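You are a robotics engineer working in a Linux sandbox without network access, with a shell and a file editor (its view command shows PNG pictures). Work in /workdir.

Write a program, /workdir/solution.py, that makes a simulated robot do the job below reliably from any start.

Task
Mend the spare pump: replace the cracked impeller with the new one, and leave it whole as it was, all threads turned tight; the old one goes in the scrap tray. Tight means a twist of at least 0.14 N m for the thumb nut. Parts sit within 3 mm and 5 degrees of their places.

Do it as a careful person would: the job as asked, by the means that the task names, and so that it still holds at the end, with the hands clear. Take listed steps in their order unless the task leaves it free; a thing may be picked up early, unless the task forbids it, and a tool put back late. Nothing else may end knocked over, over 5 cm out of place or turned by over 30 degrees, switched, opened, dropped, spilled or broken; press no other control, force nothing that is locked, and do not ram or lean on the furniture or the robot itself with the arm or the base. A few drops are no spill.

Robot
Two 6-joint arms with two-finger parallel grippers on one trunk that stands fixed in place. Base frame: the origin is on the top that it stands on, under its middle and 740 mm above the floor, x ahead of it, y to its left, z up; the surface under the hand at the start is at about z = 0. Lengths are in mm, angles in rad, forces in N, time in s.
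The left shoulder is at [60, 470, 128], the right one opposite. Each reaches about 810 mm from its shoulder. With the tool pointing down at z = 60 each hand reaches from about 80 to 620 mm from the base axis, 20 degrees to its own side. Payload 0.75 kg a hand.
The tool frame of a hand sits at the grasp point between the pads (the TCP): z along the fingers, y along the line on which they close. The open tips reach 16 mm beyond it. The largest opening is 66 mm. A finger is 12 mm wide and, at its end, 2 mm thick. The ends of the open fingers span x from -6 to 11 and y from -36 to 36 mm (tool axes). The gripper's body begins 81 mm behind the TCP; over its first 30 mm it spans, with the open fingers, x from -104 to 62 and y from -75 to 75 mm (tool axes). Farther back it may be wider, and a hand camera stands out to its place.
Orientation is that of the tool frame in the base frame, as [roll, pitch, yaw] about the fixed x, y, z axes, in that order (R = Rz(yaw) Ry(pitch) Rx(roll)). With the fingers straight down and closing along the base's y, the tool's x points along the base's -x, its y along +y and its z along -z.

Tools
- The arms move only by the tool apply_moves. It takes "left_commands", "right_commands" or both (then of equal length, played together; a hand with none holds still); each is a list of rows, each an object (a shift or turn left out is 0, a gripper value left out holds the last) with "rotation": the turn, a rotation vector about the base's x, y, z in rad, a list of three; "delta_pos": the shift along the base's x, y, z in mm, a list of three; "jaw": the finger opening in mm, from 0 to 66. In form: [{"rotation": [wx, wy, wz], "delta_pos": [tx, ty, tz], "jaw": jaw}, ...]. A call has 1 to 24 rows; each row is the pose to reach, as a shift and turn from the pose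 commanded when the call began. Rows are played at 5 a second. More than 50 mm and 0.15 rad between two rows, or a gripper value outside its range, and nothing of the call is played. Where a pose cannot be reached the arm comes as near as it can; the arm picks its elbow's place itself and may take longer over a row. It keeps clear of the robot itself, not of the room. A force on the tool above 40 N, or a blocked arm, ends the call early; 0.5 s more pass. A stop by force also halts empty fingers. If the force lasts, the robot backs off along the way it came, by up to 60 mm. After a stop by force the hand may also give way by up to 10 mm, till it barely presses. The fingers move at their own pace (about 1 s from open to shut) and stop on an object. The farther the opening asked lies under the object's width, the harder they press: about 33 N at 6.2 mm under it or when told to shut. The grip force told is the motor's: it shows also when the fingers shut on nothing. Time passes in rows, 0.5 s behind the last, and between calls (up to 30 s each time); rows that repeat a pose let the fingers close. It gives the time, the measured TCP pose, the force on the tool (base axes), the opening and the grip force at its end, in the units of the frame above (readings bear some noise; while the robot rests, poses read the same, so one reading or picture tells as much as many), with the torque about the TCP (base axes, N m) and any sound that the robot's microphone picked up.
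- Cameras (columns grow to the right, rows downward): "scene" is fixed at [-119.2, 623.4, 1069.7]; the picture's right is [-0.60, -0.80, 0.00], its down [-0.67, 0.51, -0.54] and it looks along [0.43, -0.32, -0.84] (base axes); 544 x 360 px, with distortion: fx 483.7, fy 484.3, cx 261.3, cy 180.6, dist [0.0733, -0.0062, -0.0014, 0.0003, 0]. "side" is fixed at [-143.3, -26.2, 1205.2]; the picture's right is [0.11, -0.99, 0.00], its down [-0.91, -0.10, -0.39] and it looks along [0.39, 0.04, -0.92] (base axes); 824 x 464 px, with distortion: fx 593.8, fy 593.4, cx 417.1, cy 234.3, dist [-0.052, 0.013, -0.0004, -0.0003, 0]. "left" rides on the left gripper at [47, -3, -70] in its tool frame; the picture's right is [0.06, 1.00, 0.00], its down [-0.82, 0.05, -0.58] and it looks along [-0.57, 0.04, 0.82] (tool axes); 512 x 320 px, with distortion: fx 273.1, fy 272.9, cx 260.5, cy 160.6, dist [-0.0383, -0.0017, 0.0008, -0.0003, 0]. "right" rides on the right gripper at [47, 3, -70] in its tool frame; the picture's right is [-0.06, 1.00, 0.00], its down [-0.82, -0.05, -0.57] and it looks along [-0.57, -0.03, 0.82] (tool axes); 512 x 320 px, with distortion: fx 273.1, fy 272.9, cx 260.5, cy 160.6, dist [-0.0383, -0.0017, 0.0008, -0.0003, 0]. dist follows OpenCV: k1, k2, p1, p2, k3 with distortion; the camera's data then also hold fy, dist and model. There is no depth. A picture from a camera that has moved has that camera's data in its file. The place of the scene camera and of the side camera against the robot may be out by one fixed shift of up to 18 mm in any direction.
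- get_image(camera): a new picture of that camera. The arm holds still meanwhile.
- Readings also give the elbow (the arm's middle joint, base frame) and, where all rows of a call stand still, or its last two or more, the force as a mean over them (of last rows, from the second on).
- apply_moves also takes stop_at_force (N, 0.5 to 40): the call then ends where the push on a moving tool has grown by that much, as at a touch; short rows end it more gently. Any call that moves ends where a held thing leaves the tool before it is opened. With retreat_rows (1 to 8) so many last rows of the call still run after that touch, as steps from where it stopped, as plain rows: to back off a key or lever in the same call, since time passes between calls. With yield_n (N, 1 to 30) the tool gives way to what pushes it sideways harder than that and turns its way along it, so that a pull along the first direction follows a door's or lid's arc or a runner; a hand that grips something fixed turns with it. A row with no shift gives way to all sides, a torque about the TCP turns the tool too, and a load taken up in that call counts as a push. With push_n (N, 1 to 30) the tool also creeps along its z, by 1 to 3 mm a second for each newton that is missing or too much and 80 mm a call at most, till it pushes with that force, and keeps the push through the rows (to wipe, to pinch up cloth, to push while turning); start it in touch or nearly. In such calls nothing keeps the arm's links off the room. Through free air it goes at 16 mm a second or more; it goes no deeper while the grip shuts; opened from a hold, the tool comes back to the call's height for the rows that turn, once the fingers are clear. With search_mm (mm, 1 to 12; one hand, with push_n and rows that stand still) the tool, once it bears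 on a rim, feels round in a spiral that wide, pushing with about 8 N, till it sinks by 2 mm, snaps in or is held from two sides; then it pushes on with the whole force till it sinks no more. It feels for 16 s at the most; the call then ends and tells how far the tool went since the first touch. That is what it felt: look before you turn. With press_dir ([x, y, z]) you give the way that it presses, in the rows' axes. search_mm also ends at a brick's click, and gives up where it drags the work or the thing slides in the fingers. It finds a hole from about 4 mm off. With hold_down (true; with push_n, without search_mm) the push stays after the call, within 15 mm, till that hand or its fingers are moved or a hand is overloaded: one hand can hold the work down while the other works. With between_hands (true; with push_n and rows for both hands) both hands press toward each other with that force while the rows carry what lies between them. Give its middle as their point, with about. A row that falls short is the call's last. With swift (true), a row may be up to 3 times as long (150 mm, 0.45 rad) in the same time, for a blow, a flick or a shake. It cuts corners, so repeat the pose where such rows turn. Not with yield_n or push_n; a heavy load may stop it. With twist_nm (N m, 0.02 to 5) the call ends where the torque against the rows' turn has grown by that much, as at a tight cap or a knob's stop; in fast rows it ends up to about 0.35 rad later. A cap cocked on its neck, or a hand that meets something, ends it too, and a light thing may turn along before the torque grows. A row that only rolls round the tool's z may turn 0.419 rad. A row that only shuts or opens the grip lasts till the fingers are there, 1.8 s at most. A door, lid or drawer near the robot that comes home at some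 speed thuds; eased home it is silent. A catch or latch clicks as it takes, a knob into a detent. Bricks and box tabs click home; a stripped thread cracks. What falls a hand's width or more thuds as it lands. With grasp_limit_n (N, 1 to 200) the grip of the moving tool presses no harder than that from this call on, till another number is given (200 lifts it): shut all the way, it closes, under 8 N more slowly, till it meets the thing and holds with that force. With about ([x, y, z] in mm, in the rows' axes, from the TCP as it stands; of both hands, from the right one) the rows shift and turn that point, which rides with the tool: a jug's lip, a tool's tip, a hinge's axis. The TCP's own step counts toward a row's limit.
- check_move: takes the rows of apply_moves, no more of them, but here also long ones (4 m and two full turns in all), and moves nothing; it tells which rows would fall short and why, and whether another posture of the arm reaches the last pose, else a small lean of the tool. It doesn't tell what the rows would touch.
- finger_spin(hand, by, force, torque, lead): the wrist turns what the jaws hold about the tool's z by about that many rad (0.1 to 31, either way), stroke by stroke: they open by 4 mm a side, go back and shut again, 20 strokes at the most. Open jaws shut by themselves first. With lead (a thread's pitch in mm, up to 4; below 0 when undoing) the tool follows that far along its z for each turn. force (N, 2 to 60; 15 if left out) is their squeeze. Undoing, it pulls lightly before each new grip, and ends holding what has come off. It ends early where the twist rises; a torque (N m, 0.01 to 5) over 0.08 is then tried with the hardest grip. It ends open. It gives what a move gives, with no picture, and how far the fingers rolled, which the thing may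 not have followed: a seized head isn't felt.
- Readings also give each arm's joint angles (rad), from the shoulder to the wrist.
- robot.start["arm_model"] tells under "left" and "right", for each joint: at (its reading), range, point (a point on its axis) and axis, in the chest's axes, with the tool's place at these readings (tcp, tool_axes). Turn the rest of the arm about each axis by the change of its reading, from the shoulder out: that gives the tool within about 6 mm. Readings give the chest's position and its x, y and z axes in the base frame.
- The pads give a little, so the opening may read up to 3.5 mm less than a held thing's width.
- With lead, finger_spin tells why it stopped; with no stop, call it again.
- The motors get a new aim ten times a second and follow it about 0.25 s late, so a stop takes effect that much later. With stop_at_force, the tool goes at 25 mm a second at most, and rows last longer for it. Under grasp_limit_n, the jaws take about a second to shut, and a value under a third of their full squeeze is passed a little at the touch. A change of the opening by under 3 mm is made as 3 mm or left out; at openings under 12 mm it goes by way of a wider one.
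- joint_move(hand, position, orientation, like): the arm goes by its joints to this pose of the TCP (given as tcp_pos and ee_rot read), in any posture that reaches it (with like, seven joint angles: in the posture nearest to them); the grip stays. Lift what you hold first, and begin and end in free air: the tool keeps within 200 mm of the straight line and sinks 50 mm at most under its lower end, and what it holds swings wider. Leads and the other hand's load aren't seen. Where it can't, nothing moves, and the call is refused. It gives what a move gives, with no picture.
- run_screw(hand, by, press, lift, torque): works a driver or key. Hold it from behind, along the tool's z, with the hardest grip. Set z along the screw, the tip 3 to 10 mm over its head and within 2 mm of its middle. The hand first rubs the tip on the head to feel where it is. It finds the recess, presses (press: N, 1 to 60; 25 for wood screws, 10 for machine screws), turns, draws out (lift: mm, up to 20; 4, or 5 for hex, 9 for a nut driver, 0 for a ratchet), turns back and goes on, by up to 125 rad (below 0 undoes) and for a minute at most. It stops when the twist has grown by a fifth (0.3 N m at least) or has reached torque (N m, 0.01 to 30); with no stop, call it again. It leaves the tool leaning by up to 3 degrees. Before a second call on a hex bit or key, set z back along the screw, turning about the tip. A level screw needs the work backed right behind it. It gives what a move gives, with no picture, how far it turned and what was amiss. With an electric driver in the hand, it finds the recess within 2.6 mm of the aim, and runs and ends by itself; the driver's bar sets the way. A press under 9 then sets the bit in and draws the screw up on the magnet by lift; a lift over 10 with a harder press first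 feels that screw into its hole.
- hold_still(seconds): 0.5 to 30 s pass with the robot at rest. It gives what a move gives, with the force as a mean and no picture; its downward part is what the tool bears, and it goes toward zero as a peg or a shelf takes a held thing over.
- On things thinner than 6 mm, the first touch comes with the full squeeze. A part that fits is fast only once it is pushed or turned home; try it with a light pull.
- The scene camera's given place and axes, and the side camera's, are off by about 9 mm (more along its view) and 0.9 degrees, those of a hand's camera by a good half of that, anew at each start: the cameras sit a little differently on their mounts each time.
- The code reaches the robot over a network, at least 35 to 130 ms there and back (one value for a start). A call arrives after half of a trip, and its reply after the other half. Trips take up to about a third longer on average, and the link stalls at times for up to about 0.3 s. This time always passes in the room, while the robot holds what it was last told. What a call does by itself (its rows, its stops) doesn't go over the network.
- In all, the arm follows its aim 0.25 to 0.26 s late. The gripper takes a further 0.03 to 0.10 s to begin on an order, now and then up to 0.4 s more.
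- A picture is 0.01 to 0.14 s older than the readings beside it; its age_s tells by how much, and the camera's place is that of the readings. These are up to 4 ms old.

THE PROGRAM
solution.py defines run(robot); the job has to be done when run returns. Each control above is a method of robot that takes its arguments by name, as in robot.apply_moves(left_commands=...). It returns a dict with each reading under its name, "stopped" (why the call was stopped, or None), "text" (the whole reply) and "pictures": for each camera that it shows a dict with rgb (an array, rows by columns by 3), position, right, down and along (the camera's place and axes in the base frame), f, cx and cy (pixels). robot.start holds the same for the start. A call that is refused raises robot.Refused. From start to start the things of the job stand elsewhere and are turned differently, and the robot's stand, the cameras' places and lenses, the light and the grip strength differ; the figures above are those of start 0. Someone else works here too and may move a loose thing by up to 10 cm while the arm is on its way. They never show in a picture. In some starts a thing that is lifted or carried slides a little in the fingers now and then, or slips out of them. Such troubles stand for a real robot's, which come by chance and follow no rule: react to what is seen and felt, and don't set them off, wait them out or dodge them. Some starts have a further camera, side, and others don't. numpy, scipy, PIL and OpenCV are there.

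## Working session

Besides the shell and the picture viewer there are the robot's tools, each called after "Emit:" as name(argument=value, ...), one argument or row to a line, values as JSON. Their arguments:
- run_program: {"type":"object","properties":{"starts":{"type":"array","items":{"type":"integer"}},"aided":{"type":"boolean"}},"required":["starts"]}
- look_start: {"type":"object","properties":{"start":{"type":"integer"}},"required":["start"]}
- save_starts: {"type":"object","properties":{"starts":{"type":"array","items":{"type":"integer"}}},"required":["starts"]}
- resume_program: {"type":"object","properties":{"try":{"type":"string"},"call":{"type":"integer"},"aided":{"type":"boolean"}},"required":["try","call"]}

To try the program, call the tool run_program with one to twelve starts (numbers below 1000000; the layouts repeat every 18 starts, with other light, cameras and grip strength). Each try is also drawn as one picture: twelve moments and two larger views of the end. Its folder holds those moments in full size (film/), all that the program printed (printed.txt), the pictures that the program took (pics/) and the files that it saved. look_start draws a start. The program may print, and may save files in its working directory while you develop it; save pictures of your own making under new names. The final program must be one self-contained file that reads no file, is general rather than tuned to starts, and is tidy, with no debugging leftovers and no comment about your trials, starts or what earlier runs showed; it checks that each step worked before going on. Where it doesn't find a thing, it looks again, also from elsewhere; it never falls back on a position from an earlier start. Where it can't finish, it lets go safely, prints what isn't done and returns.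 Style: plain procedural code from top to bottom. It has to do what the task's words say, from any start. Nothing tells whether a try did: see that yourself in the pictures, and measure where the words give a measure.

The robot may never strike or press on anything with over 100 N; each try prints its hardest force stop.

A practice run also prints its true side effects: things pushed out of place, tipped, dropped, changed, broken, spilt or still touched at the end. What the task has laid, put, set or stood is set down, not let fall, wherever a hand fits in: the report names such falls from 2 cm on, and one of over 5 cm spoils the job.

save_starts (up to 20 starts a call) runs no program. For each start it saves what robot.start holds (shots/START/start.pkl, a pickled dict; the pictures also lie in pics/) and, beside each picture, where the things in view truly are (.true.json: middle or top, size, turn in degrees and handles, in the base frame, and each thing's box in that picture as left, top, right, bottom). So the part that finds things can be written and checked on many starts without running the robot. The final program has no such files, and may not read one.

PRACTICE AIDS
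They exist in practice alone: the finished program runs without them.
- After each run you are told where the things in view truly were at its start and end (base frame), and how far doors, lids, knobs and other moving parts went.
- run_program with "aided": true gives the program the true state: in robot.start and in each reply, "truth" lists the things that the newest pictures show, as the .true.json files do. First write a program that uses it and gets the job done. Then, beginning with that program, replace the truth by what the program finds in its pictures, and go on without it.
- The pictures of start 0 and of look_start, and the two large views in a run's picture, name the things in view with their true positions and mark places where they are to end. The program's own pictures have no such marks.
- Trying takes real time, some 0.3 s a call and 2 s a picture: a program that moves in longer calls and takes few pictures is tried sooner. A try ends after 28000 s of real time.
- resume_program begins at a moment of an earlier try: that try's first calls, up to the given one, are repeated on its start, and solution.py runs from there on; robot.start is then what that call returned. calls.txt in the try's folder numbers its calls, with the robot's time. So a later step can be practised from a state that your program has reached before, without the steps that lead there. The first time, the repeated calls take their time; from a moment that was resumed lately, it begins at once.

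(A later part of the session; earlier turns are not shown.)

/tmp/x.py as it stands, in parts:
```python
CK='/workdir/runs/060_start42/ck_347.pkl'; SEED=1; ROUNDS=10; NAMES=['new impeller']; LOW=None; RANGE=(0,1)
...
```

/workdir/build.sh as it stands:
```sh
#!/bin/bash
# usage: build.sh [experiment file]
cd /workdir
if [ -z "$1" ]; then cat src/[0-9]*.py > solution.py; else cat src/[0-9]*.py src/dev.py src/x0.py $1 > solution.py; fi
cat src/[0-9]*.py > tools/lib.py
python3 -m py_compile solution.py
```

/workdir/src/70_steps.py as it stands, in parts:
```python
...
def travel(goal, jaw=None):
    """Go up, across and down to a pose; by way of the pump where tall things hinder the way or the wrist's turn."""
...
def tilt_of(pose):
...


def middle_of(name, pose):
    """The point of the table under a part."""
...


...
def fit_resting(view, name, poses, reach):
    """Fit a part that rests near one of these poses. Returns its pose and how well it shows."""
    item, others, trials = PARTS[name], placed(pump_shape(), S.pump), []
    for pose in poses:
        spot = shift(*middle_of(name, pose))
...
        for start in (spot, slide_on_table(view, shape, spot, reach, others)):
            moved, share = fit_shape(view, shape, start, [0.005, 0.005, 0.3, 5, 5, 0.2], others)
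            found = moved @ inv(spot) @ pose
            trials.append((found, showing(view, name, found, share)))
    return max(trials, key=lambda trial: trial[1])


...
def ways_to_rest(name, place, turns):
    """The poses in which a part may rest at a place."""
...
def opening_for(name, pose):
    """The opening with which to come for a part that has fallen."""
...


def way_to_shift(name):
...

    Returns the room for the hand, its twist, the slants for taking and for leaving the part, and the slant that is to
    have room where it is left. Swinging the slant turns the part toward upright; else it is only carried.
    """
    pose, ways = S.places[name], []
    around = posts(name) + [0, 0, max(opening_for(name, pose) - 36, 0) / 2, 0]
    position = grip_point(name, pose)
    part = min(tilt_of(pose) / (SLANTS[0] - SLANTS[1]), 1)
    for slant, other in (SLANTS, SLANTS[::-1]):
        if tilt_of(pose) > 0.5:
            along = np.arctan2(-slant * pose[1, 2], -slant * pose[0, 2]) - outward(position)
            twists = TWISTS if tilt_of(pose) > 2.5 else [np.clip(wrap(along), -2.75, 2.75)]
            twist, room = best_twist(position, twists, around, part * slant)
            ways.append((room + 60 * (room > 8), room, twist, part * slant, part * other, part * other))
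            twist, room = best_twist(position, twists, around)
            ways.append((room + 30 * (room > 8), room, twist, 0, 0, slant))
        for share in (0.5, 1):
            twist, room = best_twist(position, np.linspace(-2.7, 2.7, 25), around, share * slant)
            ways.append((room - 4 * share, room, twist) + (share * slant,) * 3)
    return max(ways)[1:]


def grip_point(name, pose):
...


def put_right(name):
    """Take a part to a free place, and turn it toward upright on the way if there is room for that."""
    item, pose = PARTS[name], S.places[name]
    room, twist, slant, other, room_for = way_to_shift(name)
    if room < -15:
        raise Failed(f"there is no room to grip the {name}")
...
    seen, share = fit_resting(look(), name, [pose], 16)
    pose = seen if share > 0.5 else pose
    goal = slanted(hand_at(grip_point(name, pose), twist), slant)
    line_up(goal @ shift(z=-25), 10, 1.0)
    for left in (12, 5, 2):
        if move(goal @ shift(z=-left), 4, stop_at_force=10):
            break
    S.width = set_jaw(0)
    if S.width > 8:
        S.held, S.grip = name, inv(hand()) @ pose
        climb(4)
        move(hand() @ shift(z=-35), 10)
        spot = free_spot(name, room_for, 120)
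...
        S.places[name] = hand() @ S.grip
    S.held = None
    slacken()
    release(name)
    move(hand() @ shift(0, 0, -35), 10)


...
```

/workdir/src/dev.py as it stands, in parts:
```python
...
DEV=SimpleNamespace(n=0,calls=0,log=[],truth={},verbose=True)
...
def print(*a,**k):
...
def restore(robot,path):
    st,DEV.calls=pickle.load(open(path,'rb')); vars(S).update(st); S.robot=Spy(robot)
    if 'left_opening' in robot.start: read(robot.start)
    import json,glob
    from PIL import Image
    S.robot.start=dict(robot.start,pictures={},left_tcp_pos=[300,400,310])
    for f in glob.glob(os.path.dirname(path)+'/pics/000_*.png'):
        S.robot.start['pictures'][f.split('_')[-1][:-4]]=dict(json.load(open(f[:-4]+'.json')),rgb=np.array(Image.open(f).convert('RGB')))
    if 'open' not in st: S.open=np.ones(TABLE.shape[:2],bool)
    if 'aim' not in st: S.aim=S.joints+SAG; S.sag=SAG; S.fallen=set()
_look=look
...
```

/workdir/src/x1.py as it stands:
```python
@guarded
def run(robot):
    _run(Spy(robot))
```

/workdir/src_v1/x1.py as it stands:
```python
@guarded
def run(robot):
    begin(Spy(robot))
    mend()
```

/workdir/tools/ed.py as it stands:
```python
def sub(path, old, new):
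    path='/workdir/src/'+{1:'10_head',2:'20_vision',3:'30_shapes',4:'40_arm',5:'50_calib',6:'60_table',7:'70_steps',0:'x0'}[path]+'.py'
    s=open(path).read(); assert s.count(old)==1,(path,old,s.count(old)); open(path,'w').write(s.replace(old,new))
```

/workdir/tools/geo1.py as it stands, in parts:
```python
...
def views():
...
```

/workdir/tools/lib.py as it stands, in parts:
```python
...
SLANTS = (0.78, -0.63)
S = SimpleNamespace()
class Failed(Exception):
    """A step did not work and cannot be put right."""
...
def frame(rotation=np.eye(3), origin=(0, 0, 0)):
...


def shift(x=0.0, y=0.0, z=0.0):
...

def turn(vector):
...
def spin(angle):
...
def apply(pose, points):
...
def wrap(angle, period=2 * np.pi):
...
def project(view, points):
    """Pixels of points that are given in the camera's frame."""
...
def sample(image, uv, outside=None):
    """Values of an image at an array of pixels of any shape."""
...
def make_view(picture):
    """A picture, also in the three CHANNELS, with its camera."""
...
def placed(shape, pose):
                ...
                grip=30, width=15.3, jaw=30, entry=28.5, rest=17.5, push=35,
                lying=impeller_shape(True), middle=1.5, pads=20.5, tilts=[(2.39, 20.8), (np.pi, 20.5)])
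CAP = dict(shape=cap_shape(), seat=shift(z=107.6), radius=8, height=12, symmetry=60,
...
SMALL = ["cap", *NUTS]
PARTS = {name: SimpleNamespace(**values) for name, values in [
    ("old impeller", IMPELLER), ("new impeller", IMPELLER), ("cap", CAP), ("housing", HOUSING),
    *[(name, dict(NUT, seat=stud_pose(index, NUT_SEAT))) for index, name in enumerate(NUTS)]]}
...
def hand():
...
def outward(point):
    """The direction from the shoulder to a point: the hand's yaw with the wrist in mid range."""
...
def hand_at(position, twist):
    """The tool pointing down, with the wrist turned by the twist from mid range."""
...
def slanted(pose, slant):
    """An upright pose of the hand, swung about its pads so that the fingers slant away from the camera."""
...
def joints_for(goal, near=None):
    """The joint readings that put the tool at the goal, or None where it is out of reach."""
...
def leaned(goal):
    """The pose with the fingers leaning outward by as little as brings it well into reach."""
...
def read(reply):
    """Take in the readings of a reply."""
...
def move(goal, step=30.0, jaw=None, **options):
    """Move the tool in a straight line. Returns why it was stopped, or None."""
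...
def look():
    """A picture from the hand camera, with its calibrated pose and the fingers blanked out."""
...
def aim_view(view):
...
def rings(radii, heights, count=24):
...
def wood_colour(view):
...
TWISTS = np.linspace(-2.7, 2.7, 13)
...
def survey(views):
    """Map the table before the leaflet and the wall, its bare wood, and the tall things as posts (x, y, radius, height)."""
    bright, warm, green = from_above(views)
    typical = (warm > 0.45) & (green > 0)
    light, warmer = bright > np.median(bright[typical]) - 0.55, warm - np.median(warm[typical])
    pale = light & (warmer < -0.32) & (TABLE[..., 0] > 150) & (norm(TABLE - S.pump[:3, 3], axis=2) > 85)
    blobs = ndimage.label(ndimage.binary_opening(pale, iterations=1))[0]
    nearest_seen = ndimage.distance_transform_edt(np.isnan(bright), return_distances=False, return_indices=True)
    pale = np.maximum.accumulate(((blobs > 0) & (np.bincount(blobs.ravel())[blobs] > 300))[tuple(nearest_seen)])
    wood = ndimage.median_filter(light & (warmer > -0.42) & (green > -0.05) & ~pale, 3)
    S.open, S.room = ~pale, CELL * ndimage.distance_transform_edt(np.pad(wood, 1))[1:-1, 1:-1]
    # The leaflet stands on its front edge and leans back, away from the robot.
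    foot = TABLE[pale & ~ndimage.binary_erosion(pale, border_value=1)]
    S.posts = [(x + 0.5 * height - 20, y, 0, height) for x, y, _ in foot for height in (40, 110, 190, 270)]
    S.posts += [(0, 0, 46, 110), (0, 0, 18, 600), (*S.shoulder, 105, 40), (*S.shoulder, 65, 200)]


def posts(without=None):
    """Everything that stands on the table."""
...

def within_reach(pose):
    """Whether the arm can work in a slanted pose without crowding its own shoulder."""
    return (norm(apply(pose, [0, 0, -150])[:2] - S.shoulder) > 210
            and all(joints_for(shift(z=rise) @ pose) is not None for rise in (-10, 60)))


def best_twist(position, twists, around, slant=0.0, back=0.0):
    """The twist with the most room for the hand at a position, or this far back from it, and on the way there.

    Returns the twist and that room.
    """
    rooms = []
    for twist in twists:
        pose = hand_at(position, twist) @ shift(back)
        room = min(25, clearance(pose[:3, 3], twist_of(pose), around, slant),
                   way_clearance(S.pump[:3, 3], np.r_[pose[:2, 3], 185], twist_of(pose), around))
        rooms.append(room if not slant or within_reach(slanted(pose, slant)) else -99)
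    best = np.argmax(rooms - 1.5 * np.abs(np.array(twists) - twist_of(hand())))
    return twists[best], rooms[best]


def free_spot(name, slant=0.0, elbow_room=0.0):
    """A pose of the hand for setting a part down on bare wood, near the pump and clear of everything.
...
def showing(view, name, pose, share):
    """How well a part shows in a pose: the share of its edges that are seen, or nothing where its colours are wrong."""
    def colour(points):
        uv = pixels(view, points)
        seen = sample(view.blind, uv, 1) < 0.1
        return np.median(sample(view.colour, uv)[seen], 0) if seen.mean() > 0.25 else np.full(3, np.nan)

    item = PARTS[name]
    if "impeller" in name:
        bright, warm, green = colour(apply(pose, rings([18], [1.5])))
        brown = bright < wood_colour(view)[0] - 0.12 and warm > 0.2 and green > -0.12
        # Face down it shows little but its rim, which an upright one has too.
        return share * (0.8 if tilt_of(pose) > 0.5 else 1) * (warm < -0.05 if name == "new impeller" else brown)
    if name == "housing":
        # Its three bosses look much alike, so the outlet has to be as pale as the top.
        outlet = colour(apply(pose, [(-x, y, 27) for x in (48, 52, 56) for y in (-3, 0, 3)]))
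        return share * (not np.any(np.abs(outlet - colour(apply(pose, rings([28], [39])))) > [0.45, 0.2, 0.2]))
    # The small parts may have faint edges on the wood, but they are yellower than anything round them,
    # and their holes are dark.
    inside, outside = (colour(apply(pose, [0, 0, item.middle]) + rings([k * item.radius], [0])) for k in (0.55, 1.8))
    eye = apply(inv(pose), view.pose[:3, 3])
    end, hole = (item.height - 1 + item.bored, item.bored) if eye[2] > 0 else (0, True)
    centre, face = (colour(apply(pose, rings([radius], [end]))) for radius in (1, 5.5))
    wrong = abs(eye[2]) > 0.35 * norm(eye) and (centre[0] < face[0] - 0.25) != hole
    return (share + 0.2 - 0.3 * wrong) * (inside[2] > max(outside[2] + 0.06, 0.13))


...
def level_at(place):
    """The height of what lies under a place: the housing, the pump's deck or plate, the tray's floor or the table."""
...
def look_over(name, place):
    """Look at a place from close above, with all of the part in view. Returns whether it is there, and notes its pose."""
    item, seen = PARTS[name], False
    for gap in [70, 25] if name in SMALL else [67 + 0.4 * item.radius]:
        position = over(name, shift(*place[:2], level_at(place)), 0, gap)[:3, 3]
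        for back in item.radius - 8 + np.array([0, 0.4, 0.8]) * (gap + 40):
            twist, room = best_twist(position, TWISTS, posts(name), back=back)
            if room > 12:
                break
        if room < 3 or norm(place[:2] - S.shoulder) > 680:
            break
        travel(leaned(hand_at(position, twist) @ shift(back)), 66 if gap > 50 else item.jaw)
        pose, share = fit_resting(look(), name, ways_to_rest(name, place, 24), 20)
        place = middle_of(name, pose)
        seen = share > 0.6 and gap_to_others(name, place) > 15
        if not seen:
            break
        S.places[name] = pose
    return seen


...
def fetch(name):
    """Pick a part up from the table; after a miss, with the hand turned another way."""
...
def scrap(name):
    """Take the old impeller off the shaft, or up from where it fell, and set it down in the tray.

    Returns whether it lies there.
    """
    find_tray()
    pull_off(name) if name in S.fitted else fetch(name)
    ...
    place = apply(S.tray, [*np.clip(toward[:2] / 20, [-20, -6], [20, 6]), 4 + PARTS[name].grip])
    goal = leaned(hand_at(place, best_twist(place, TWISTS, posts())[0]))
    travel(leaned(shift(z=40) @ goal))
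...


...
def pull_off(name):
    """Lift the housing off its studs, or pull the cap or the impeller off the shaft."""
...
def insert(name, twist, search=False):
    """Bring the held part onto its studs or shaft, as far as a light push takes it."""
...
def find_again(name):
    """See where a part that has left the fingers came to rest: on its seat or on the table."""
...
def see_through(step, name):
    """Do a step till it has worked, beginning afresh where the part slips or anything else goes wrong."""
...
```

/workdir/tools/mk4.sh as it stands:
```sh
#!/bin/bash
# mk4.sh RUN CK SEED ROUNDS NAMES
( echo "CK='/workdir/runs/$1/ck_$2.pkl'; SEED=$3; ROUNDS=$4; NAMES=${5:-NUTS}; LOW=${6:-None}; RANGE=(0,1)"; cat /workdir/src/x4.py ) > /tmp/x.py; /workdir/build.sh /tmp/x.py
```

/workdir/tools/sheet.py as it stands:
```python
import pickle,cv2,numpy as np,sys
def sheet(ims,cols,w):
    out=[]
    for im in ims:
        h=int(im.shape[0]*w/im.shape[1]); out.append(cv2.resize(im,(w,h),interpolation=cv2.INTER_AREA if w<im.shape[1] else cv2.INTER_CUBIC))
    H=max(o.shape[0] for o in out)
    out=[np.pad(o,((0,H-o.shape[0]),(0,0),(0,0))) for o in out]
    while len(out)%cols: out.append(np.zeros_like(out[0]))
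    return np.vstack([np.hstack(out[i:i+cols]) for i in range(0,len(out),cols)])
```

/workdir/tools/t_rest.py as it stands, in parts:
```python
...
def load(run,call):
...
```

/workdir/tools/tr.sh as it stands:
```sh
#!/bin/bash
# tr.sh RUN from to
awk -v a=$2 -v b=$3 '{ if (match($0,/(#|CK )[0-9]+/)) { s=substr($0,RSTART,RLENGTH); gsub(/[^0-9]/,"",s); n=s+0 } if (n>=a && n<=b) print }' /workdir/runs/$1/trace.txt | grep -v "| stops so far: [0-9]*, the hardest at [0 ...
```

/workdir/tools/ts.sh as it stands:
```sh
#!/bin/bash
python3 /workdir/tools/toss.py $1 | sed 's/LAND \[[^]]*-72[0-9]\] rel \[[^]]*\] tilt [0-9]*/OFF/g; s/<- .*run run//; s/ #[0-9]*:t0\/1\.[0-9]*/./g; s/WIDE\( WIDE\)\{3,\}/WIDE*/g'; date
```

View /workdir/view/out.png

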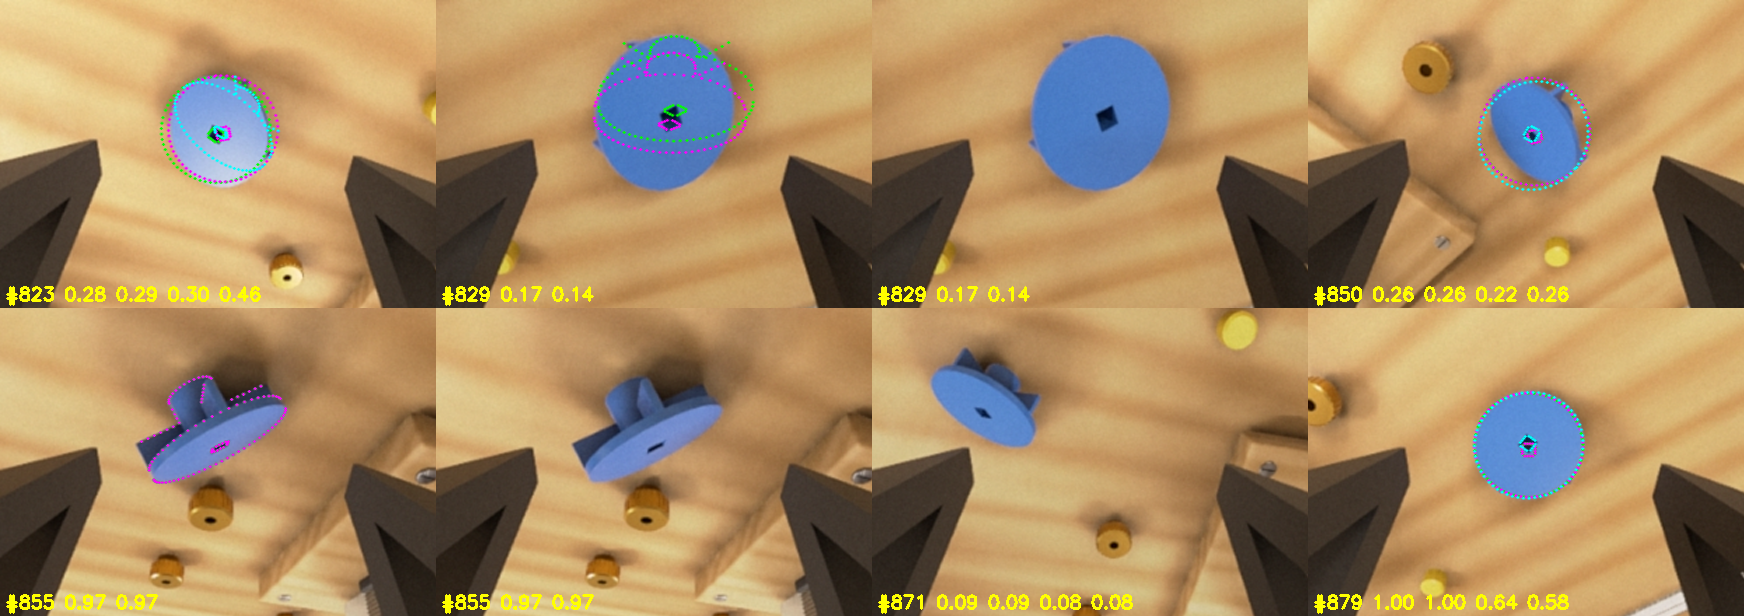

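```bash
cd /workdir/tools && python3 - <<'EOF'
from ed import sub
sub(3,'''tilts=[(2.39, 20.8), (np.pi, 20.5)]''','''tilts=[(2.39, 20.8), (2.64, 22), (np.pi, 20.5)]''')
sub(7,'''        shape = placed(item.lying if 0.5 < tilt_of(pose) < (2.5 if name in SMALL else 4) else item.shape, inv(spot) @ pose)
''','''        on_end = tilt_of(pose) < 0.5 or (tilt_of(pose) > 3 and name in SMALL)
        shape = placed(item.shape if on_end else item.lying, inv(spot) @ pose)
''')
sub(7,'''    position = grip_point(name, pose)
    part = min(tilt_of(pose) / (SLANTS[0] - SLANTS[1]), 1)
    for slant, other in (SLANTS, SLANTS[::-1]):
        if tilt_of(pose) > 0.5:
            along = np.arctan2(-slant * pose[1, 2], -slant * pose[0, 2]) - outward(position)
            twists = TWISTS if tilt_of(pose) > 2.5 else [np.clip(wrap(along), -2.75, 2.75)]
            twist, room''','''    position, tilt = grip_point(name, pose), tilt_of(pose)
    part = min(tilt / (SLANTS[0] - SLANTS[1]), 1)
    along = np.clip(wrap(np.arctan2(pose[1, 2], pose[0, 2]) - outward(position) + [np.pi, 0]), -2.75, 2.75)
    carrying = along if 0.5 < tilt < 3 and name not in SMALL else np.linspace(-2.7, 2.7, 25)
    for slant, other, lengthwise in zip(SLANTS, SLANTS[::-1], along):
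        if tilt > 0.5:
            twists = TWISTS if tilt > 3 else [lengthwise]
            twist, room''')
sub(7,'''best_twist(position, np.linspace(-2.7, 2.7, 25), around, share * slant)''','''best_twist(position, carrying, around, share * slant)''')
sub(7,'''    item, pose = PARTS[name], S.places[name]
    room, twist, slant, other, room_for = way_to_shift(name)
    if room < -15:
        raise Failed(f"there is no room to grip the {name}")
    travel(slanted(hand_at(grip_point(name, pose), twist), slant) @ shift(z=-35), opening_for(name, pose))
    seen, share = fit_resting(look(), name, [pose], 16)
    pose = seen if share > 0.5 else pose
''','''    item, seen = PARTS[name], S.places[name]
    for _ in range(2):
        pose = S.places[name] = seen
        room, twist, slant, other, room_for = way_to_shift(name)
        if room < -15:
            raise Failed(f"there is no room to grip the {name}")
        travel(slanted(hand_at(grip_point(name, pose), twist), slant) @ shift(z=-35), opening_for(name, pose))
        view = look()
        seen, share = fit_resting(view, name, [pose], 16)
        if share > 0.5:
            pose = seen
            break
        seen, share = fit_resting(view, name, ways_to_rest(name, middle_of(name, pose), 24), 16)
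        if share < 0.6:
            break
''')
EOF
cd .. && tools/mk4.sh 060_start42 347 2 10 "['new impeller']"; sed -n '/^def way_to_shift/,/^def fetch/p' src/70_steps.py
```

```text
def way_to_shift(name):
    """How to grip a part that has fallen over or stands too near to something.

    Returns the room for the hand, its twist, the slants for taking and for leaving the part, and the slant that is to
    have room where it is left. Swinging the slant turns the part toward upright; else it is only carried.
    """
    pose, ways = S.places[name], []
    around = posts(name) + [0, 0, max(opening_for(name, pose) - 36, 0) / 2, 0]
    position, tilt = grip_point(name, pose), tilt_of(pose)
    part = min(tilt / (SLANTS[0] - SLANTS[1]), 1)
    along = np.clip(wrap(np.arctan2(pose[1, 2], pose[0, 2]) - outward(position) + [np.pi, 0]), -2.75, 2.75)
    carrying = along if 0.5 < tilt < 3 and name not in SMALL else np.linspace(-2.7, 2.7, 25)
    for slant, other, lengthwise in zip(SLANTS, SLANTS[::-1], along):
        if tilt > 0.5:
            twists = TWISTS if tilt > 3 else [lengthwise]
            twist, room = best_twist(position, twists, around, part * slant)
            ways.append((room + 60 * (room > 8), room, twist, part * slant, part * other, part * other))
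            twist, room = best_twist(position, twists, around)
            ways.append((room + 30 * (room > 8), room, twist, 0, 0, slant))
        for share in (0.5, 1):
            twist, room = best_twist(position, carrying, around, share * slant)
            ways.append((room - 4 * share, room, twist) + (share * slant,) * 3)
    return max(ways)[1:]


def grip_point(name, pose):
    """Where the TCP of an upright hand belongs for the pads to take a part across its middle."""
    place = middle_of(name, pose)
    return place + [0, 0, level_at(place) + PARTS[name].pads + 10]


def put_right(name):
    """Take a part to a free place, and turn it toward upright on the way if there is room for that."""
    item, seen = PARTS[name], S.places[name]
    for _ in range(2):
        pose = S.places[name] = seen
        room, twist, slant, other, room_for = way_to_shift(name)
        if room < -15:
            raise Failed(f"there is no room to grip the {name}")
        travel(slanted(hand_at(grip_point(name, pose), twist), slant) @ shift(z=-35), opening_for(name, pose))
        view = look()
        seen, share = fit_resting(view, name, [pose], 16)
        if share > 0.5:
            pose = seen
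            break
        seen, share = fit_resting(view, name, ways_to_rest(name, middle_of(name, pose), 24), 16)
        if share < 0.6:
            break
    goal = slanted(hand_at(grip_point(name, pose), twist), slant)
    line_up(goal @ shift(z=-25), 10, 1.0)
    for left in (12, 5, 2):
        if move(goal @ shift(z=-left), 4, stop_at_force=10):
            break
    S.width = set_jaw(0)
    if S.width > 8:
        S.held, S.grip = name, inv(hand()) @ pose
        climb(4)
        move(hand() @ shift(z=-35), 10)
        spot = free_spot(name, room_for, 120)
        set_down(slanted(shift(z=item.pads + 10 - item.grip) @ spot, other))
        S.places[name] = hand() @ S.grip
    S.held = None
    slacken()
    release(name)
    move(hand() @ shift(0, 0, -35), 10)


def fetch(name):
```

Emit:
resume_program(
  try="060_start42",
  call=347,
  aided=true,
)

```text
start 42: the program ran to its end; ended at 1246 s after 339 calls; force stops 0; side effects: none; picture: runs/064_start42/film.png
truly, at the start (base frame, mm): new impeller middle [318.0, 285.0, 11.0], turned -131.0 degrees; pump housing middle [195.0, 100.0, 117.0], turned -90.0 degrees; thumb nut middle [248.0, 100.0, 132.0], turned -90.0 degrees; thumb nut middle [180.0, 144.0, 132.0], turned -90.0 degrees; thumb nut middle [180.0, 56.0, 132.0], turned -90.0 degrees; scrap top [185.0, -120.0, 4.0], turned -90.0 degrees; leaflet middle [508.0, 426.0, 133.0], turned -87.0 degrees
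truly, at the end (base frame, mm): new impeller middle [102.0, 115.0, 20.0], turned -9.0 degrees; pump housing middle [389.0, 98.0, 34.0], turned -69.0 degrees; shaft cap middle [320.0, 196.0, 6.0], turned -117.0 degrees; thumb nut middle [201.0, 231.0, 8.0], turned 162.0 degrees; thumb nut middle [68.0, 126.0, 8.0], turned 60.0 degrees; thumb nut middle [129.0, 237.0, 8.0], turned -165.0 degrees; cracked impeller middle [179.0, -100.0, 15.0], turned -90.0 degrees; scrap top [185.0, -120.0, 4.0], turned -90.0 degrees; scrap tray middle [185.0, -120.0, 14.0], turned -90.0 degrees
```

```bash
cd /workdir && tools/ts.sh 064_start42; grep -n "likely" runs/064_start42/trace.txt | tail -7 | cut -c1-200; python3 - <<'EOF'
import pickle
L=pickle.load(open('/workdir/runs/064_start42/log.pkl','rb')); print([l['call'] for l in L[-14:]])
EOF
```

```text
 #350:t0/0.98 #356:t0/0.99 GOT
TOSS 0 new impeller rel [100 164 173] LAND [318 265 11] rel [116 161 11] tilt 0 #376:t0/0.99 #381:t0/0.99 #387:t0/0.99 GOT
TOSS 1 new impeller rel [ 22 33 168] LAND [222 134 94] rel [19 31 94] tilt 0 #406:t0/0.99. #412:t0/0.96 GOT
TOSS 2 new impeller rel [ 21 32 168] LAND [220 133 94] rel [17 30 94] tilt 0 #429:t0/0.98 #431:t0/0.99 #434:t0/0.96 GOT
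TOSS 3 new impeller rel [ 9 19 175] LAND [166 302 11] rel [-36 199 11] tilt 0 #453:t0/0.00 WIDE WIDE #462:t0/0.98 #464:t0/0.98 #469:t0/0.99 GOT
TOSS 4 new impeller rel [ 0 -2 160] LAND [201 99 114] rel [ -3 -4 114] tilt 9 GOT
TOSS 5 new impeller rel [ -1 -0 169] LAND [201 101 116] rel [ -3 -2 116] tilt 6 GOT
TOSS 6 new impeller rel [ -0 0 147] LAND [234 127 97] rel [31 23 97] tilt 138 #532:t0/0.00 WIDE #537:t137y108/0.80 #539:t137y109/0.80 SHIFT[-14.25,-2.35,0.,0.,0.78] #543:t137y108/0.78 #566:t137y-69/0.76 SHIFT[25.,1.34,0.78,-0.63,-0.63] #568:t138y-69/0.53 #590:t0/0.97 #596:t0/0.99 GOT
TOSS 7 new impeller rel [-147 117 167] LAND [ 55 215 11] rel [-147 113 11] tilt 0 #613:t0/0.99 #615:t0/0.97 #620:t0/0.98 GOT
TOSS 8 new impeller rel [-14 16 171] LAND [102 115 20] rel [-101 13 20] tilt 24 #640:t0/0.00 WIDE #646:t151y147/0.49 WIDE #655:t0/0.52 WIDE WIDE #668:t151y143/0.45 WIDE #676:t0/0.51 WIDE #683 FAILED the new impeller was not found  find_again locate
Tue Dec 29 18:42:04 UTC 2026
89:   likely new impeller [array([231.89, 132.58]), array([263.82, 121.23]), array([303.43,  82.38]), array([273.11,  70.57])]
131:   likely new impeller [array([111.56, 121.47])]
134:   likely new impeller [array([109.52, 114.1 ])]
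137:   likely new impeller []
139:   likely new impeller [array([111.65, 119.64])]
142:   likely new impeller [array([109.12, 112.45])]
145:   likely new impeller []
[613, 615, 620, 640, 643, 646, 651, 655, 662, 665, 668, 673, 676, 683]
```

```bash
cd /workdir && cat > src/x5.py <<'EOF'
@guarded
def run(robot):
    restore(robot,CK)
    DEV.verbose=False; name='old impeller'
    rng=np.random.default_rng(SEED); S.correction=frame()
    for k in range(ROUNDS):
        try:
            pull_off(name) if name in S.fitted else fetch(name)
            S.correction=frame()
            f=min(1,rng.uniform(0.5,1.5)); p=S.pump[:3,3]*(1-f)+apply(S.tray,[-15,0,0])*f; p[2]=198 if f<1 else rng.uniform(90,198)
            travel(leaned(hand_at(p,0.5)))
            at=(hand()@S.grip)[:3,3]; S.held=None
            move(leaned(shift(*rng.normal(size=3)*[5,5,0])@hand_at(p,0.5)),3,jaw=30); S.held=name
            print('TOSS',k,name,'from',at,'rel',apply(inv(S.pump),at))
            S.robot.hold_still(seconds=2.0); seen={}
            for cam in ('scene','left'):
                S.robot.get_image(camera=cam)
                for t in DEV.truth:
                    if 'cracked' in t['name']: seen[tuple(t['centre'])]=t.get('tilt')
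            for c,tl in seen.items(): print('LAND',np.round(c),'rel',np.round(apply(inv(S.pump),c)),'tilt',tl)
            find_again(name)
            see_through(scrap,name); print('GOT')
        except Failed as e:
            print('drop',name,e); break
EOF
cat > tools/mk5.sh <<'EOF'
#!/bin/bash
( echo "CK='/workdir/runs/$1/ck_$2.pkl'; SEED=$3; ROUNDS=$4"; cat /workdir/src/x5.py ) > /tmp/x.py; /workdir/build.sh /tmp/x.py
EOF
chmod +x tools/mk5.sh; tools/mk5.sh 060_start42 292 1 4
```

```text
(no output)
```

Emit:
resume_program(
  try="060_start42",
  call=292,
  aided=true,
)

```text
start 42: the program ran to its end; ended at 608 s after 69 calls; force stops 0; side effects: wp worn was dropped, not set down; picture: runs/065_start42/film.png
truly, at the start (base frame, mm): new impeller middle [318.0, 285.0, 11.0], turned -131.0 degrees; pump housing middle [195.0, 100.0, 117.0], turned -90.0 degrees; thumb nut middle [248.0, 100.0, 132.0], turned -90.0 degrees; thumb nut middle [180.0, 144.0, 132.0], turned -90.0 degrees; thumb nut middle [180.0, 56.0, 132.0], turned -90.0 degrees; scrap top [185.0, -120.0, 4.0], turned -90.0 degrees; leaflet middle [508.0, 426.0, 133.0], turned -87.0 degrees
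truly, at the end (base frame, mm): new impeller middle [318.0, 285.0, 11.0], turned -131.0 degrees; pump housing middle [389.0, 98.0, 34.0], turned -69.0 degrees; thumb nut middle [201.0, 231.0, 8.0], turned 162.0 degrees; thumb nut middle [68.0, 126.0, 8.0], turned 60.0 degrees; thumb nut middle [129.0, 237.0, 8.0], turned -165.0 degrees; cracked impeller middle [190.0, -151.0, 15.0], turned -153.0 degrees; scrap top [185.0, -120.0, 4.0], turned -90.0 degrees; scrap tray middle [185.0, -120.0, 14.0], turned -90.0 degrees
```

```bash
cd /workdir && tools/tr.sh 065_start42 310 370 190 | tail -32; python3 tools/show.py 065_start42 out 4 1 - 329 340 350 358
```

```text
 #312 t541 lower_to(115.0,) 1.0 hand [ -0.18 0.91 114.72] lean [ 0.19 -0.59] yaw0.4 F [0.0, 0.5, 3.0] Tz 0.01 jaw 30.4 lead [ 2.7 -2.7 -4.4]
 #313 t543 grasp() 1.0 hand [ -0.5 0.6 113.94] lean [ 0.26 -0.5 ] yaw0.2 F [-0.1, 0.8, 6.8] Tz 0.01 jaw 15.1 lead [ 3.1 -2.4 -3.6]
 #316 fit_grip old impeller share 0.90 [ 0.16 -0.05 29.69] tilt [-0.21 -0.14] yaw 180.0
 #318 t551 roll(0.74,) hand [ -1.29 -0.09 200.27] lean [-0.15 -0.24] yaw-41.7 F [0.7, -3.3, -0.4] Tz -0.02 jaw 15.1 lead [ 2.2 -0.9 5.2]
TOSS 0 old impeller from [ 196.44 -141.19 169.68] rel [ -9.46 -244.35 169.68]
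LAND [ 190. -151. 15.] rel [ -16. -254. 15.] tilt 0
CK 323 == find_again old impeller old impeller
SLIP old impeller at [ 195.09 -148.63 166.36] rel [ -10.89 -251.76]
 #329 fit_resting old impeller share 0.97 [ 196.45 -147.46 3.97] moved [1.36 1.17 0. ] tilt 0 yaw 27.8
CK 329 == scrap old impeller 
 #333 tray_in 1 (array([ 192., -116.]), '90')
 #337 fit_resting old impeller share 0.94 [ 194.79 -147.34 3.96] moved [-1.66 0.12 0. ] tilt 0 yaw 27.8
 #340 FAILED a pose is out of the arm's reach <- scrap fetch travel go move joints_at
CK 340 == let_go 
CK 343 == scrap old impeller 
 #345 tray_in 1 (array([ 192., -112.]), '90')
 #349 fit_resting old impeller share 0.95 [ 195.86 -148.06 4. ] moved [ 1.07 -0.72 0. ] tilt 0 yaw 27.8
 #352 FAILED a pose is out of the arm's reach <- scrap fetch travel go move joints_at
CK 352 == let_go 
CK 355 == scrap old impeller 
 #357 tray_in 1 (array([ 192., -116.]), '90')
 #361 fit_resting old impeller share 0.96 [ 195.92 -147.77 4. ] moved [0.06 0.29 0. ] tilt 0 yaw 27.7
 #361 FAILED a pose is out of the arm's reach <- scrap fetch travel go move joints_at
drop old impeller a pose is out of the arm's reach
```

View /workdir/view/out.png

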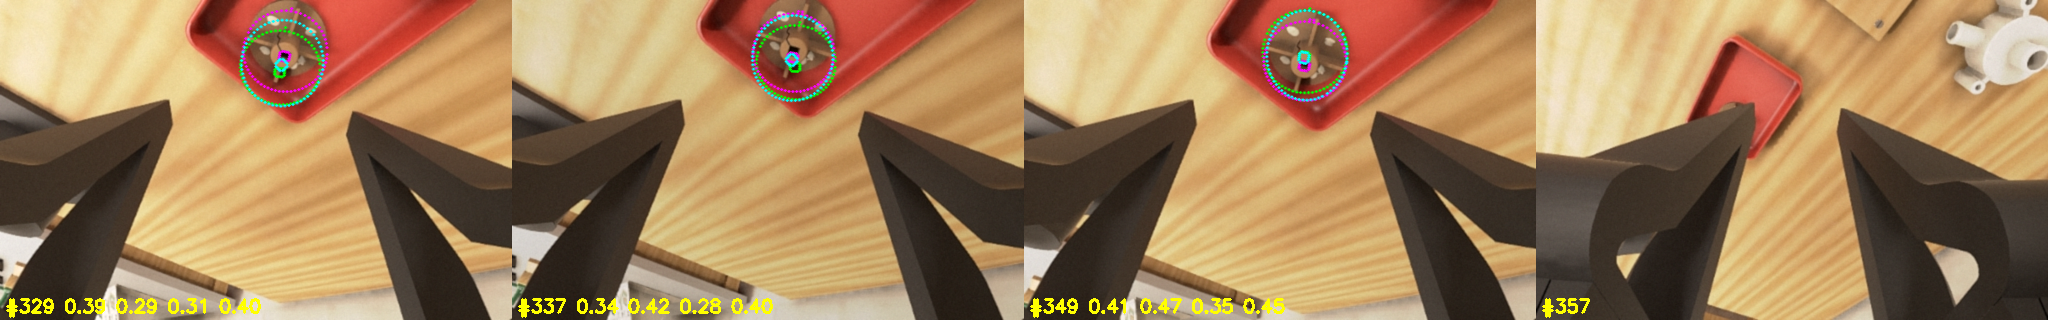

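```bash
cd /workdir/tools && python3 - <<'EOF'
from ed import sub
sub(6,'''def within_reach(pose):
    """Whether the arm can work in a slanted pose without crowding its own shoulder."""
    return (norm(apply(pose, [0, 0, -150])[:2] - S.shoulder) > 210
            and all(joints_for(shift(z=rise) @ pose) is not None for rise in (-10, 60)))


def best_twist(position, twists, around, slant=0.0, back=0.0):
    """The twist with the most room for the hand at a position, or this far back from it, and on the way there.

    Returns the twist and that room.
    """
''','''def within_reach(pose, slant):
    """Whether the arm can work in an upright pose, or in that pose slanted without crowding its own shoulder."""
    pose = slanted(pose, slant)
    return ((not slant or norm(apply(pose, [0, 0, -150])[:2] - S.shoulder) > 210)
            and all(joints_for(shift(z=rise) @ pose) is not None for rise in (-10, 60)))


def best_twist(position, twists, around, slant=0.0, back=0.0, may_lean=False):
    """The twist with the most room for the hand at a position, or this far back from it, and on the way there.

    Returns the twist and that room. There is none out of reach, unless the hand may lean to get there.
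    """
''')
sub(6,'''room if not slant or within_reach(slanted(pose, slant)) else -99''','''room if may_lean or within_reach(pose, slant) else -99''')
sub(7,'''posts(name), back=back)''','''posts(name), back=back, may_lean=True)''')
sub(7,'''best_twist(place, TWISTS, posts())[0]''','''best_twist(place, TWISTS, posts(), may_lean=True)[0]''')
sub(7,'''S.shoulder) > 680:''','''S.shoulder) > 715:''')
sub(7,'''has fallen over or stands too near to something.''','''has fallen over, stands too near to something or is too far for an upright hand.''')
EOF
cd .. && ./build.sh src/x1.py && OMP_NUM_THREADS=1 python3 - <<'EOF'
import sys,pickle,time; sys.path.insert(0,'tools')
from lib import *
vars(S).update(pickle.load(open('runs/060_start42/ck_292.pkl','rb'))[0]); S.correction=frame()
def far(f):
    for d in range(800,400,-5):
        if f(np.array([60+0.2*d,470-0.98*d,0])): return d
def ok(g):
    try: leaned(g); return True
    except Failed: return False
for s in (0,0.39,0.78): print(s,far(lambda p:within_reach(hand_at(p+[0,0,34],0),s)))
for z in (120,200): print(z,far(lambda p:ok(hand_at(p+[0,0,z],0))))
t=time.time(); free_spot('cap'); print(time.time()-t)
EOF
tools/mk5.sh 060_start42 292 1 4
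```

```text
0 580
0.39 660
0.78 735
120 730
200 710
0.1777479648590088
```

Emit:
resume_program(
  try="060_start42",
  call=292,
  aided=true,
)

```text
start 42: the program ran to its end; ended at 860 s after 265 calls; force stops 0; side effects: none; picture: runs/066_start42/film.png
truly, at the start (base frame, mm): new impeller middle [318.0, 285.0, 11.0], turned -131.0 degrees; pump housing middle [195.0, 100.0, 117.0], turned -90.0 degrees; thumb nut middle [248.0, 100.0, 132.0], turned -90.0 degrees; thumb nut middle [180.0, 144.0, 132.0], turned -90.0 degrees; thumb nut middle [180.0, 56.0, 132.0], turned -90.0 degrees; scrap top [185.0, -120.0, 4.0], turned -90.0 degrees; leaflet middle [508.0, 426.0, 133.0], turned -87.0 degrees
truly, at the end (base frame, mm): new impeller middle [318.0, 285.0, 11.0], turned -131.0 degrees; pump housing middle [389.0, 98.0, 34.0], turned -69.0 degrees; thumb nut middle [201.0, 231.0, 8.0], turned 162.0 degrees; thumb nut middle [68.0, 126.0, 8.0], turned 60.0 degrees; thumb nut middle [129.0, 237.0, 8.0], turned -165.0 degrees; cracked impeller middle [182.0, -100.0, 15.0], turned 180.0 degrees; scrap top [185.0, -120.0, 4.0], turned -90.0 degrees; scrap tray middle [185.0, -120.0, 14.0], turned -90.0 degrees
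```

```bash
cd /workdir && tools/ts.sh 066_start42; tail -14 runs/066_start42/trace.txt | cut -c1-200
```

```text
TOSS 0 old impeller rel [ -10 -245 167] LAND [ 185 -142 15] rel [ -21 -245 15] tilt 0 #327:t0/0.98 #337:t0/0.97 SHIFT[,4.42,-0.23,0.39,0.39,0.39] #344:t0/0.95 #373:t0/0.91 #378:t0/0.00 #383:t0/0.94 #389:t0/0.00 #394:t0/0.88 #400:t0/0.96. GOT. #444:t0/0.00 #450:t0/0.95 #457:t0/0.00. #470:t0/0.00 #476:t0/0.94 #482:t0/0.00 #488:t0/0.96 #494:t0/0.00 #500:t0/0.97 #506:t0/0.00 #512:t0/0.99 #519:t0/0.00 #525:t0/0.92 #532:t0/0.00 #538:t0/0.94 #544:t0/0.00 #550:t0/0.95 #557:t0/0.00 #557 FAILED the old impeller could not be picked up  fetch
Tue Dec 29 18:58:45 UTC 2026
   #506 fit_resting old impeller share 0.00 [186.64 -96.97   3.99] moved [-1.03  0.23  0.  ] tilt 0 yaw 0.3
   #512 fit_resting old impeller share 0.99 [187.62 -97.7    4.01] moved [-0.04 -0.5   0.  ] tilt 0 yaw 0.2
   #515 t811 roll(3.17,)  hand [ -33.42 -199.73  186.94] lean [  2.78 -11.63] yaw179.0 F [2.1, -10.2, 3.1] Tz 0.01 jaw 66.1 lead [ 0.1  0.3 21.1]
   #519 fit_resting old impeller share 0.00 [188.2  -97.34   3.84] moved [0.58 0.36 0.  ] tilt 0 yaw 0.3
   #525 fit_resting old impeller share 0.92 [187.83 -97.17   3.9 ] moved [0.2  0.52 0.  ] tilt 0 yaw 90.3
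   #528 t826 roll(-1.62,)  hand [  -1.9  -199.92  195.1 ] lean [  3.52 -13.79] yaw-88.1 F [-0.5, 2.2, -1.2] Tz 0.0 jaw 66.1 lead [ 1.2 -1.8 14.6]
   #532 fit_resting old impeller share 0.00 [187.  -96.7   3.8] moved [-0.83  0.47  0.  ] tilt 0 yaw 90.2
   #538 fit_resting old impeller share 0.94 [187.13 -96.69   3.96] moved [-0.7   0.49  0.  ] tilt 0 yaw 0.1
   #544 fit_resting old impeller share 0.00 [187.59 -96.41   3.89] moved [0.46 0.27 0.  ] tilt 0 yaw 0.2
   #550 fit_resting old impeller share 0.95 [187.21 -95.85   3.92] moved [0.07 0.84 0.  ] tilt 0 yaw 0.2
   #553 t856 roll(-1.35,)  hand [ -21.06 -184.22  188.79] lean [ 1.17 -7.26] yaw-0.2 F [2.4, -9.0, 1.8] Tz 0.01 jaw 66.1 lead [ 1.1  0.2 17.3]
   #557 fit_resting old impeller share 0.00 [186.88 -96.89   3.88] moved [-0.33 -1.04  0.  ] tilt 0 yaw 0.4
   #557 FAILED the old impeller could not be picked up <- _run_module_as_main _run_code <module> run run fetch
drop old impeller the old impeller could not be picked up
```

```bash
cd /workdir/tools && python3 - <<'EOF'
from ed import sub
sub(6,'''    light, warmer = bright > np.median(bright[typical]) - 0.55, warm - np.median(warm[typical])
''','''    S.wood_bright = np.median(bright[typical])
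    light, warmer = bright > S.wood_bright - 0.55, warm - np.median(warm[typical])
''')
sub(7,'''bright < wood_colour(view)[0] - 0.12''','''bright < S.wood_bright - 0.08''')
p='/workdir/src/dev.py'
s=open(p).read()
s=s.replace("    if 'aim' not in st:","    if 'wood_bright' not in st: S.wood_bright=5.1\n    if 'aim' not in st:")
open(p,'w').write(s)
EOF
cd .. && ./build.sh src/x1.py && OMP_NUM_THREADS=1 python3 - <<'EOF'
import sys,pickle,glob; sys.path.insert(0,'tools')
from lib import *
np.set_printoptions(precision=2,suppress=True,linewidth=200)
L=pickle.load(open('runs/066_start42/log.pkl','rb'))
for l in L:
    if l['call'] in (344,373,378,383,389,400,444,450,506):
        v=make_view(l['pic']); q,uv,rel=max(l['fits'],key=lambda f:f[0])
        print(l['call'],'%.2f'%q,np.median(sample(v.colour,project(v,apply(rel,rings([18],[1.5])))),0),wood_colour(v))
EOF
```

```text
344 0.95 [4.91 0.56 0.01] [5.05 0.57 0.03]
373 0.91 [4.88 0.54 0.01] [5.05 0.56 0.04]
378 0.89 [5.04 0.54 0.02] [5.14 0.55 0.07]
383 0.94 [5.04 0.55 0.02] [5.19 0.57 0.07]
389 0.85 [5.05 0.55 0.02] [5.08 0.53 0.04]
400 0.96 [5.03 0.54 0.01] [5.19 0.55 0.08]
444 0.87 [4.91 0.53 0.01] [4.98 0.65 0.  ]
450 0.95 [4.95 0.52 0.01] [5.15 0.6  0.08]
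506 0.99 [4.99 0.53 0.01] [5.06 0.62 0.05]
```

```bash
cd /workdir/tools && python3 - <<'EOF'
from ed import sub
sub(6,'''    S.wood_bright = np.median(bright[typical])
    light, warmer = bright > S.wood_bright - 0.55, warm - np.median(warm[typical])
''','''    S.wood = np.median([bright[typical], warm[typical], green[typical]], 1)
    light, warmer = bright > S.wood[0] - 0.55, warm - S.wood[1]
''')
sub(7,'''bright < S.wood_bright - 0.08 and''','''bright + 3 * green < S.wood[0] + 3 * S.wood[2] - 0.1 and''')
p='/workdir/src/dev.py'
s=open(p).read()
s=s.replace("if 'wood_bright' not in st: S.wood_bright=5.1","if 'wood' not in st: S.wood=np.array([5.15,0.58,0.07])")
open(p,'w').write(s)
EOF
cd .. && ./build.sh src/x1.py && OMP_NUM_THREADS=1 python3 - <<'EOF'
import sys,pickle,glob,re; sys.path.insert(0,'tools')
from lib import *
np.set_printoptions(precision=2,suppress=True,linewidth=200)
for d in sorted(glob.glob('runs/060_*')+glob.glob('runs/059_start2*')):
    L=pickle.load(open(d+'/log.pkl','rb'))
    cks=sorted(glob.glob(d+'/ck_*.pkl'),key=lambda f:int(re.findall(r'ck_(\d+)',f)[0]))
    st,n=pickle.load(open(cks[0],'rb')); vars(S).update(st); S.correction=frame(); views=[]
    for l in L:
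        if l['call']<n and l['state']['mount'] is not None:
            v=make_view(l['pic']); v.joints=l['state']['joints']; v.opening=l['state']['opening']; v.held=[]; views.append(aim_view(v))
    survey(views[:6]); out=[]
    for c in re.findall(r'#(\d+) (?:fit_resting|fit_grip) old impeller',open(d+'/trace.txt').read()):
        l=min(L,key=lambda l:abs(l['call']-int(c))); v=make_view(l['pic']); q,uv,rel=max(l['fits'],key=lambda f:f[0])
        if q>0.7 and 'fit_resting old impeller' in [x for x in open(d+'/trace.txt') if '#%s '%c in x][-1]:
            out.append((S.wood-np.median(sample(v.colour,project(v,apply(rel,rings([18],[1.5])))),0))@[1,0,3])
    print(d[5:],S.wood,np.array(out))
EOF
```

```text
059_start21 [5.13 0.59 0.07] [0.61]
059_start22 [5.13 0.63 0.06] [0.62]
059_start23 [5.16 0.57 0.08] [0.55]
059_start24 [5.15 0.6  0.07] [0.53]
059_start25 [5.16 0.62 0.06] [0.58]
059_start26 [5.15 0.56 0.05] [0.51]
059_start27 [5.21 0.58 0.06] [0.6]
059_start28 [5.19 0.61 0.05] [0.58]
059_start29 [5.16 0.6  0.07] [0.5]
060_start19 [5.18 0.65 0.08] [0.54]
060_start27 [5.17 0.58 0.05] []
060_start33 [5.24 0.59 0.06] [0.55]
060_start34 [5.18 0.61 0.08] [0.86]
060_start35 [5.12 0.57 0.07] [0.49]
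060_start36 [5.19 0.6  0.07] [0.68]
060_start37 [5.29 0.64 0.06] [0.53]
060_start38 [5.15 0.59 0.08] []
060_start39 [5.11 0.55 0.06] [0.62]
060_start40 [5.2  0.59 0.07] [0.63]
060_start41 [5.11 0.56 0.09] [0.64]
060_start42 [5.12 0.6  0.07] [0.56]
```

```bash
cd /workdir && tools/mk5.sh 060_start42 292 3 5
```

```text
(no output)
```

Emit:
resume_program(
  try="060_start42",
  call=292,
  aided=true,
)

```text
start 42: the program ran to its end; ended at 1441 s after 629 calls; force stops 0; side effects: none; picture: runs/067_start42/film.png
truly, at the start (base frame, mm): new impeller middle [318.0, 285.0, 11.0], turned -131.0 degrees; pump housing middle [195.0, 100.0, 117.0], turned -90.0 degrees; thumb nut middle [248.0, 100.0, 132.0], turned -90.0 degrees; thumb nut middle [180.0, 144.0, 132.0], turned -90.0 degrees; thumb nut middle [180.0, 56.0, 132.0], turned -90.0 degrees; scrap top [185.0, -120.0, 4.0], turned -90.0 degrees; leaflet middle [508.0, 426.0, 133.0], turned -87.0 degrees
truly, at the end (base frame, mm): new impeller middle [318.0, 285.0, 11.0], turned -131.0 degrees; pump housing middle [389.0, 98.0, 34.0], turned -69.0 degrees; shaft cap middle [320.0, 196.0, 6.0], turned -117.0 degrees; thumb nut middle [201.0, 231.0, 8.0], turned 162.0 degrees; thumb nut middle [68.0, 126.0, 8.0], turned 60.0 degrees; thumb nut middle [129.0, 237.0, 8.0], turned -165.0 degrees; cracked impeller middle [181.0, -105.0, 15.0], turned 142.0 degrees; scrap top [185.0, -121.0, 4.0], turned -90.0 degrees; scrap tray middle [185.0, -121.0, 14.0], turned -90.0 degrees
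```

```bash
cd /workdir && tools/ts.sh 067_start42; tools/mk4.sh 060_start42 465 1 12 "['housing']"
```

```text
TOSS 0 old impeller rel [ -8 -136 167] LAND [291 -11 11] rel [ 86 -115 11] tilt 180 #330:t137y-148/0.20 WIDE #339:t180/0.62 #345:t180/0.62 SHIFT[16.14,0.,0.,0.,0.78] #350:t180/0.63 #375:t137y-82/0.15 WIDE #384:t137y100/0.30 #389:t180/0.73 SHIFT[25.,1.35,0.78,-0.63,-0.63] #395:t180/0.76 #418:t0/0.00 WIDE #426:t137y177/0.71 SHIFT[25.,2.62,-0.63,0.78,0.78] #432:t138y177/0.72 #452:t0/0.97 #457:t0/0.96 #479:t0/0.99 GOT #491:t0/0.99 #497:t0/0.93
TOSS 1 old impeller rel [ -9 -143 167] LAND [196 -23 11] rel [ -9 -126 11] tilt 0 #517:t0/0.31 WIDE #527:t0/0.94 #531:t0/0.93 #536:t0/0.88 #563:t0/0.91 GOT #576:t0/0.99 #582:t0/0.95
TOSS 2 old impeller rel [ -12 -241 73] LAND [ 184 -138 15] rel [ -22 -241 15] tilt 0 #607:t0/0.99 #615:t0/0.97 SHIFT[,2.65,-0.23,0.39,0.39,0.39] #623:t0/0.99 #648:t0/0.88 #653:t0/0.88 #681:t0/0.95 GOT #693:t0/0.99 #695:t0/0.96
TOSS 3 old impeller rel [ -11 -242 149] LAND [ 190 -133 15] rel [ -16 -236 15] tilt 0.. SHIFT[4.25,1.12,0.39,0.39,0.39] #731:t0/0.90 #744:t0/0.99 SHIFT[3.84,1.12,0.39,0.39,0.39] #747:t0/0.94 #768:t0/0.97 #774:t0/0.95. GOT #812:t0/0.99 #818:t0/0.90
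TOSS 4 old impeller rel [ -11 -244 90] LAND [ 184 -146 15] rel [ -22 -249 15] tilt 0 #844:t0/0.98 #852:t0/0.97 SHIFT[,3.2,-0.23,0.39,0.39,0.39] #860:t0/0.97 #883:t0/0.87 #888:t0/0.90 #912:t0/0.86 GOT
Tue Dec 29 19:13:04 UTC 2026
```

```bash
cd /workdir/tools && python3 - <<'EOF'
from ed import sub
sub(7,'''    item, here = PARTS[name], shift(*place[:2], level_at(place))
    count = max(turns // item.symmetry, 1)
    poses = [here @ spin(2 * np.pi / item.symmetry * k / count) for k in range(count)]
    for tilt, height in item.tilts:
        lying = shift(z=height) @ frame(turn([0, tilt, 0])) @ shift(z=-item.middle) @ spin(np.pi / 4)
        poses += [here @ spin(2 * np.pi * k / (turns // 2)) @ lying for k in range(turns // 2 if tilt < 3 else 1)]
    return poses
''','''    item, here, poses = PARTS[name], shift(*place[:2], level_at(place)), []
    for tilt, height in [(0, item.middle), *item.tilts]:
        lying = shift(z=height) @ frame(turn([0, tilt, 0])) @ shift(z=-item.middle) @ spin(np.pi / 4)
        alike, count = (1, turns // 2) if 0 < tilt < 3 else (item.symmetry, max(turns // item.symmetry, 1))
        poses += [here @ spin(2 * np.pi * k / count / alike) @ lying for k in range(count)]
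    return poses
''')
sub(3,'''push=13, pads=53, tilts=[])''','''push=13,
               middle=0, pads=53, tilts=[])''')
sub(7,'''apply(pose, [0, 0, PARTS[name].middle if tilt_of(pose) > 0.5 else 0]) * [1, 1, 0]''','''apply(pose, [0, 0, PARTS[name].middle]) * [1, 1, 0]''')
EOF
cd ..; tools/mk4.sh 060_start42 465 1 12 "['housing']"
```

```text
(no output)
```

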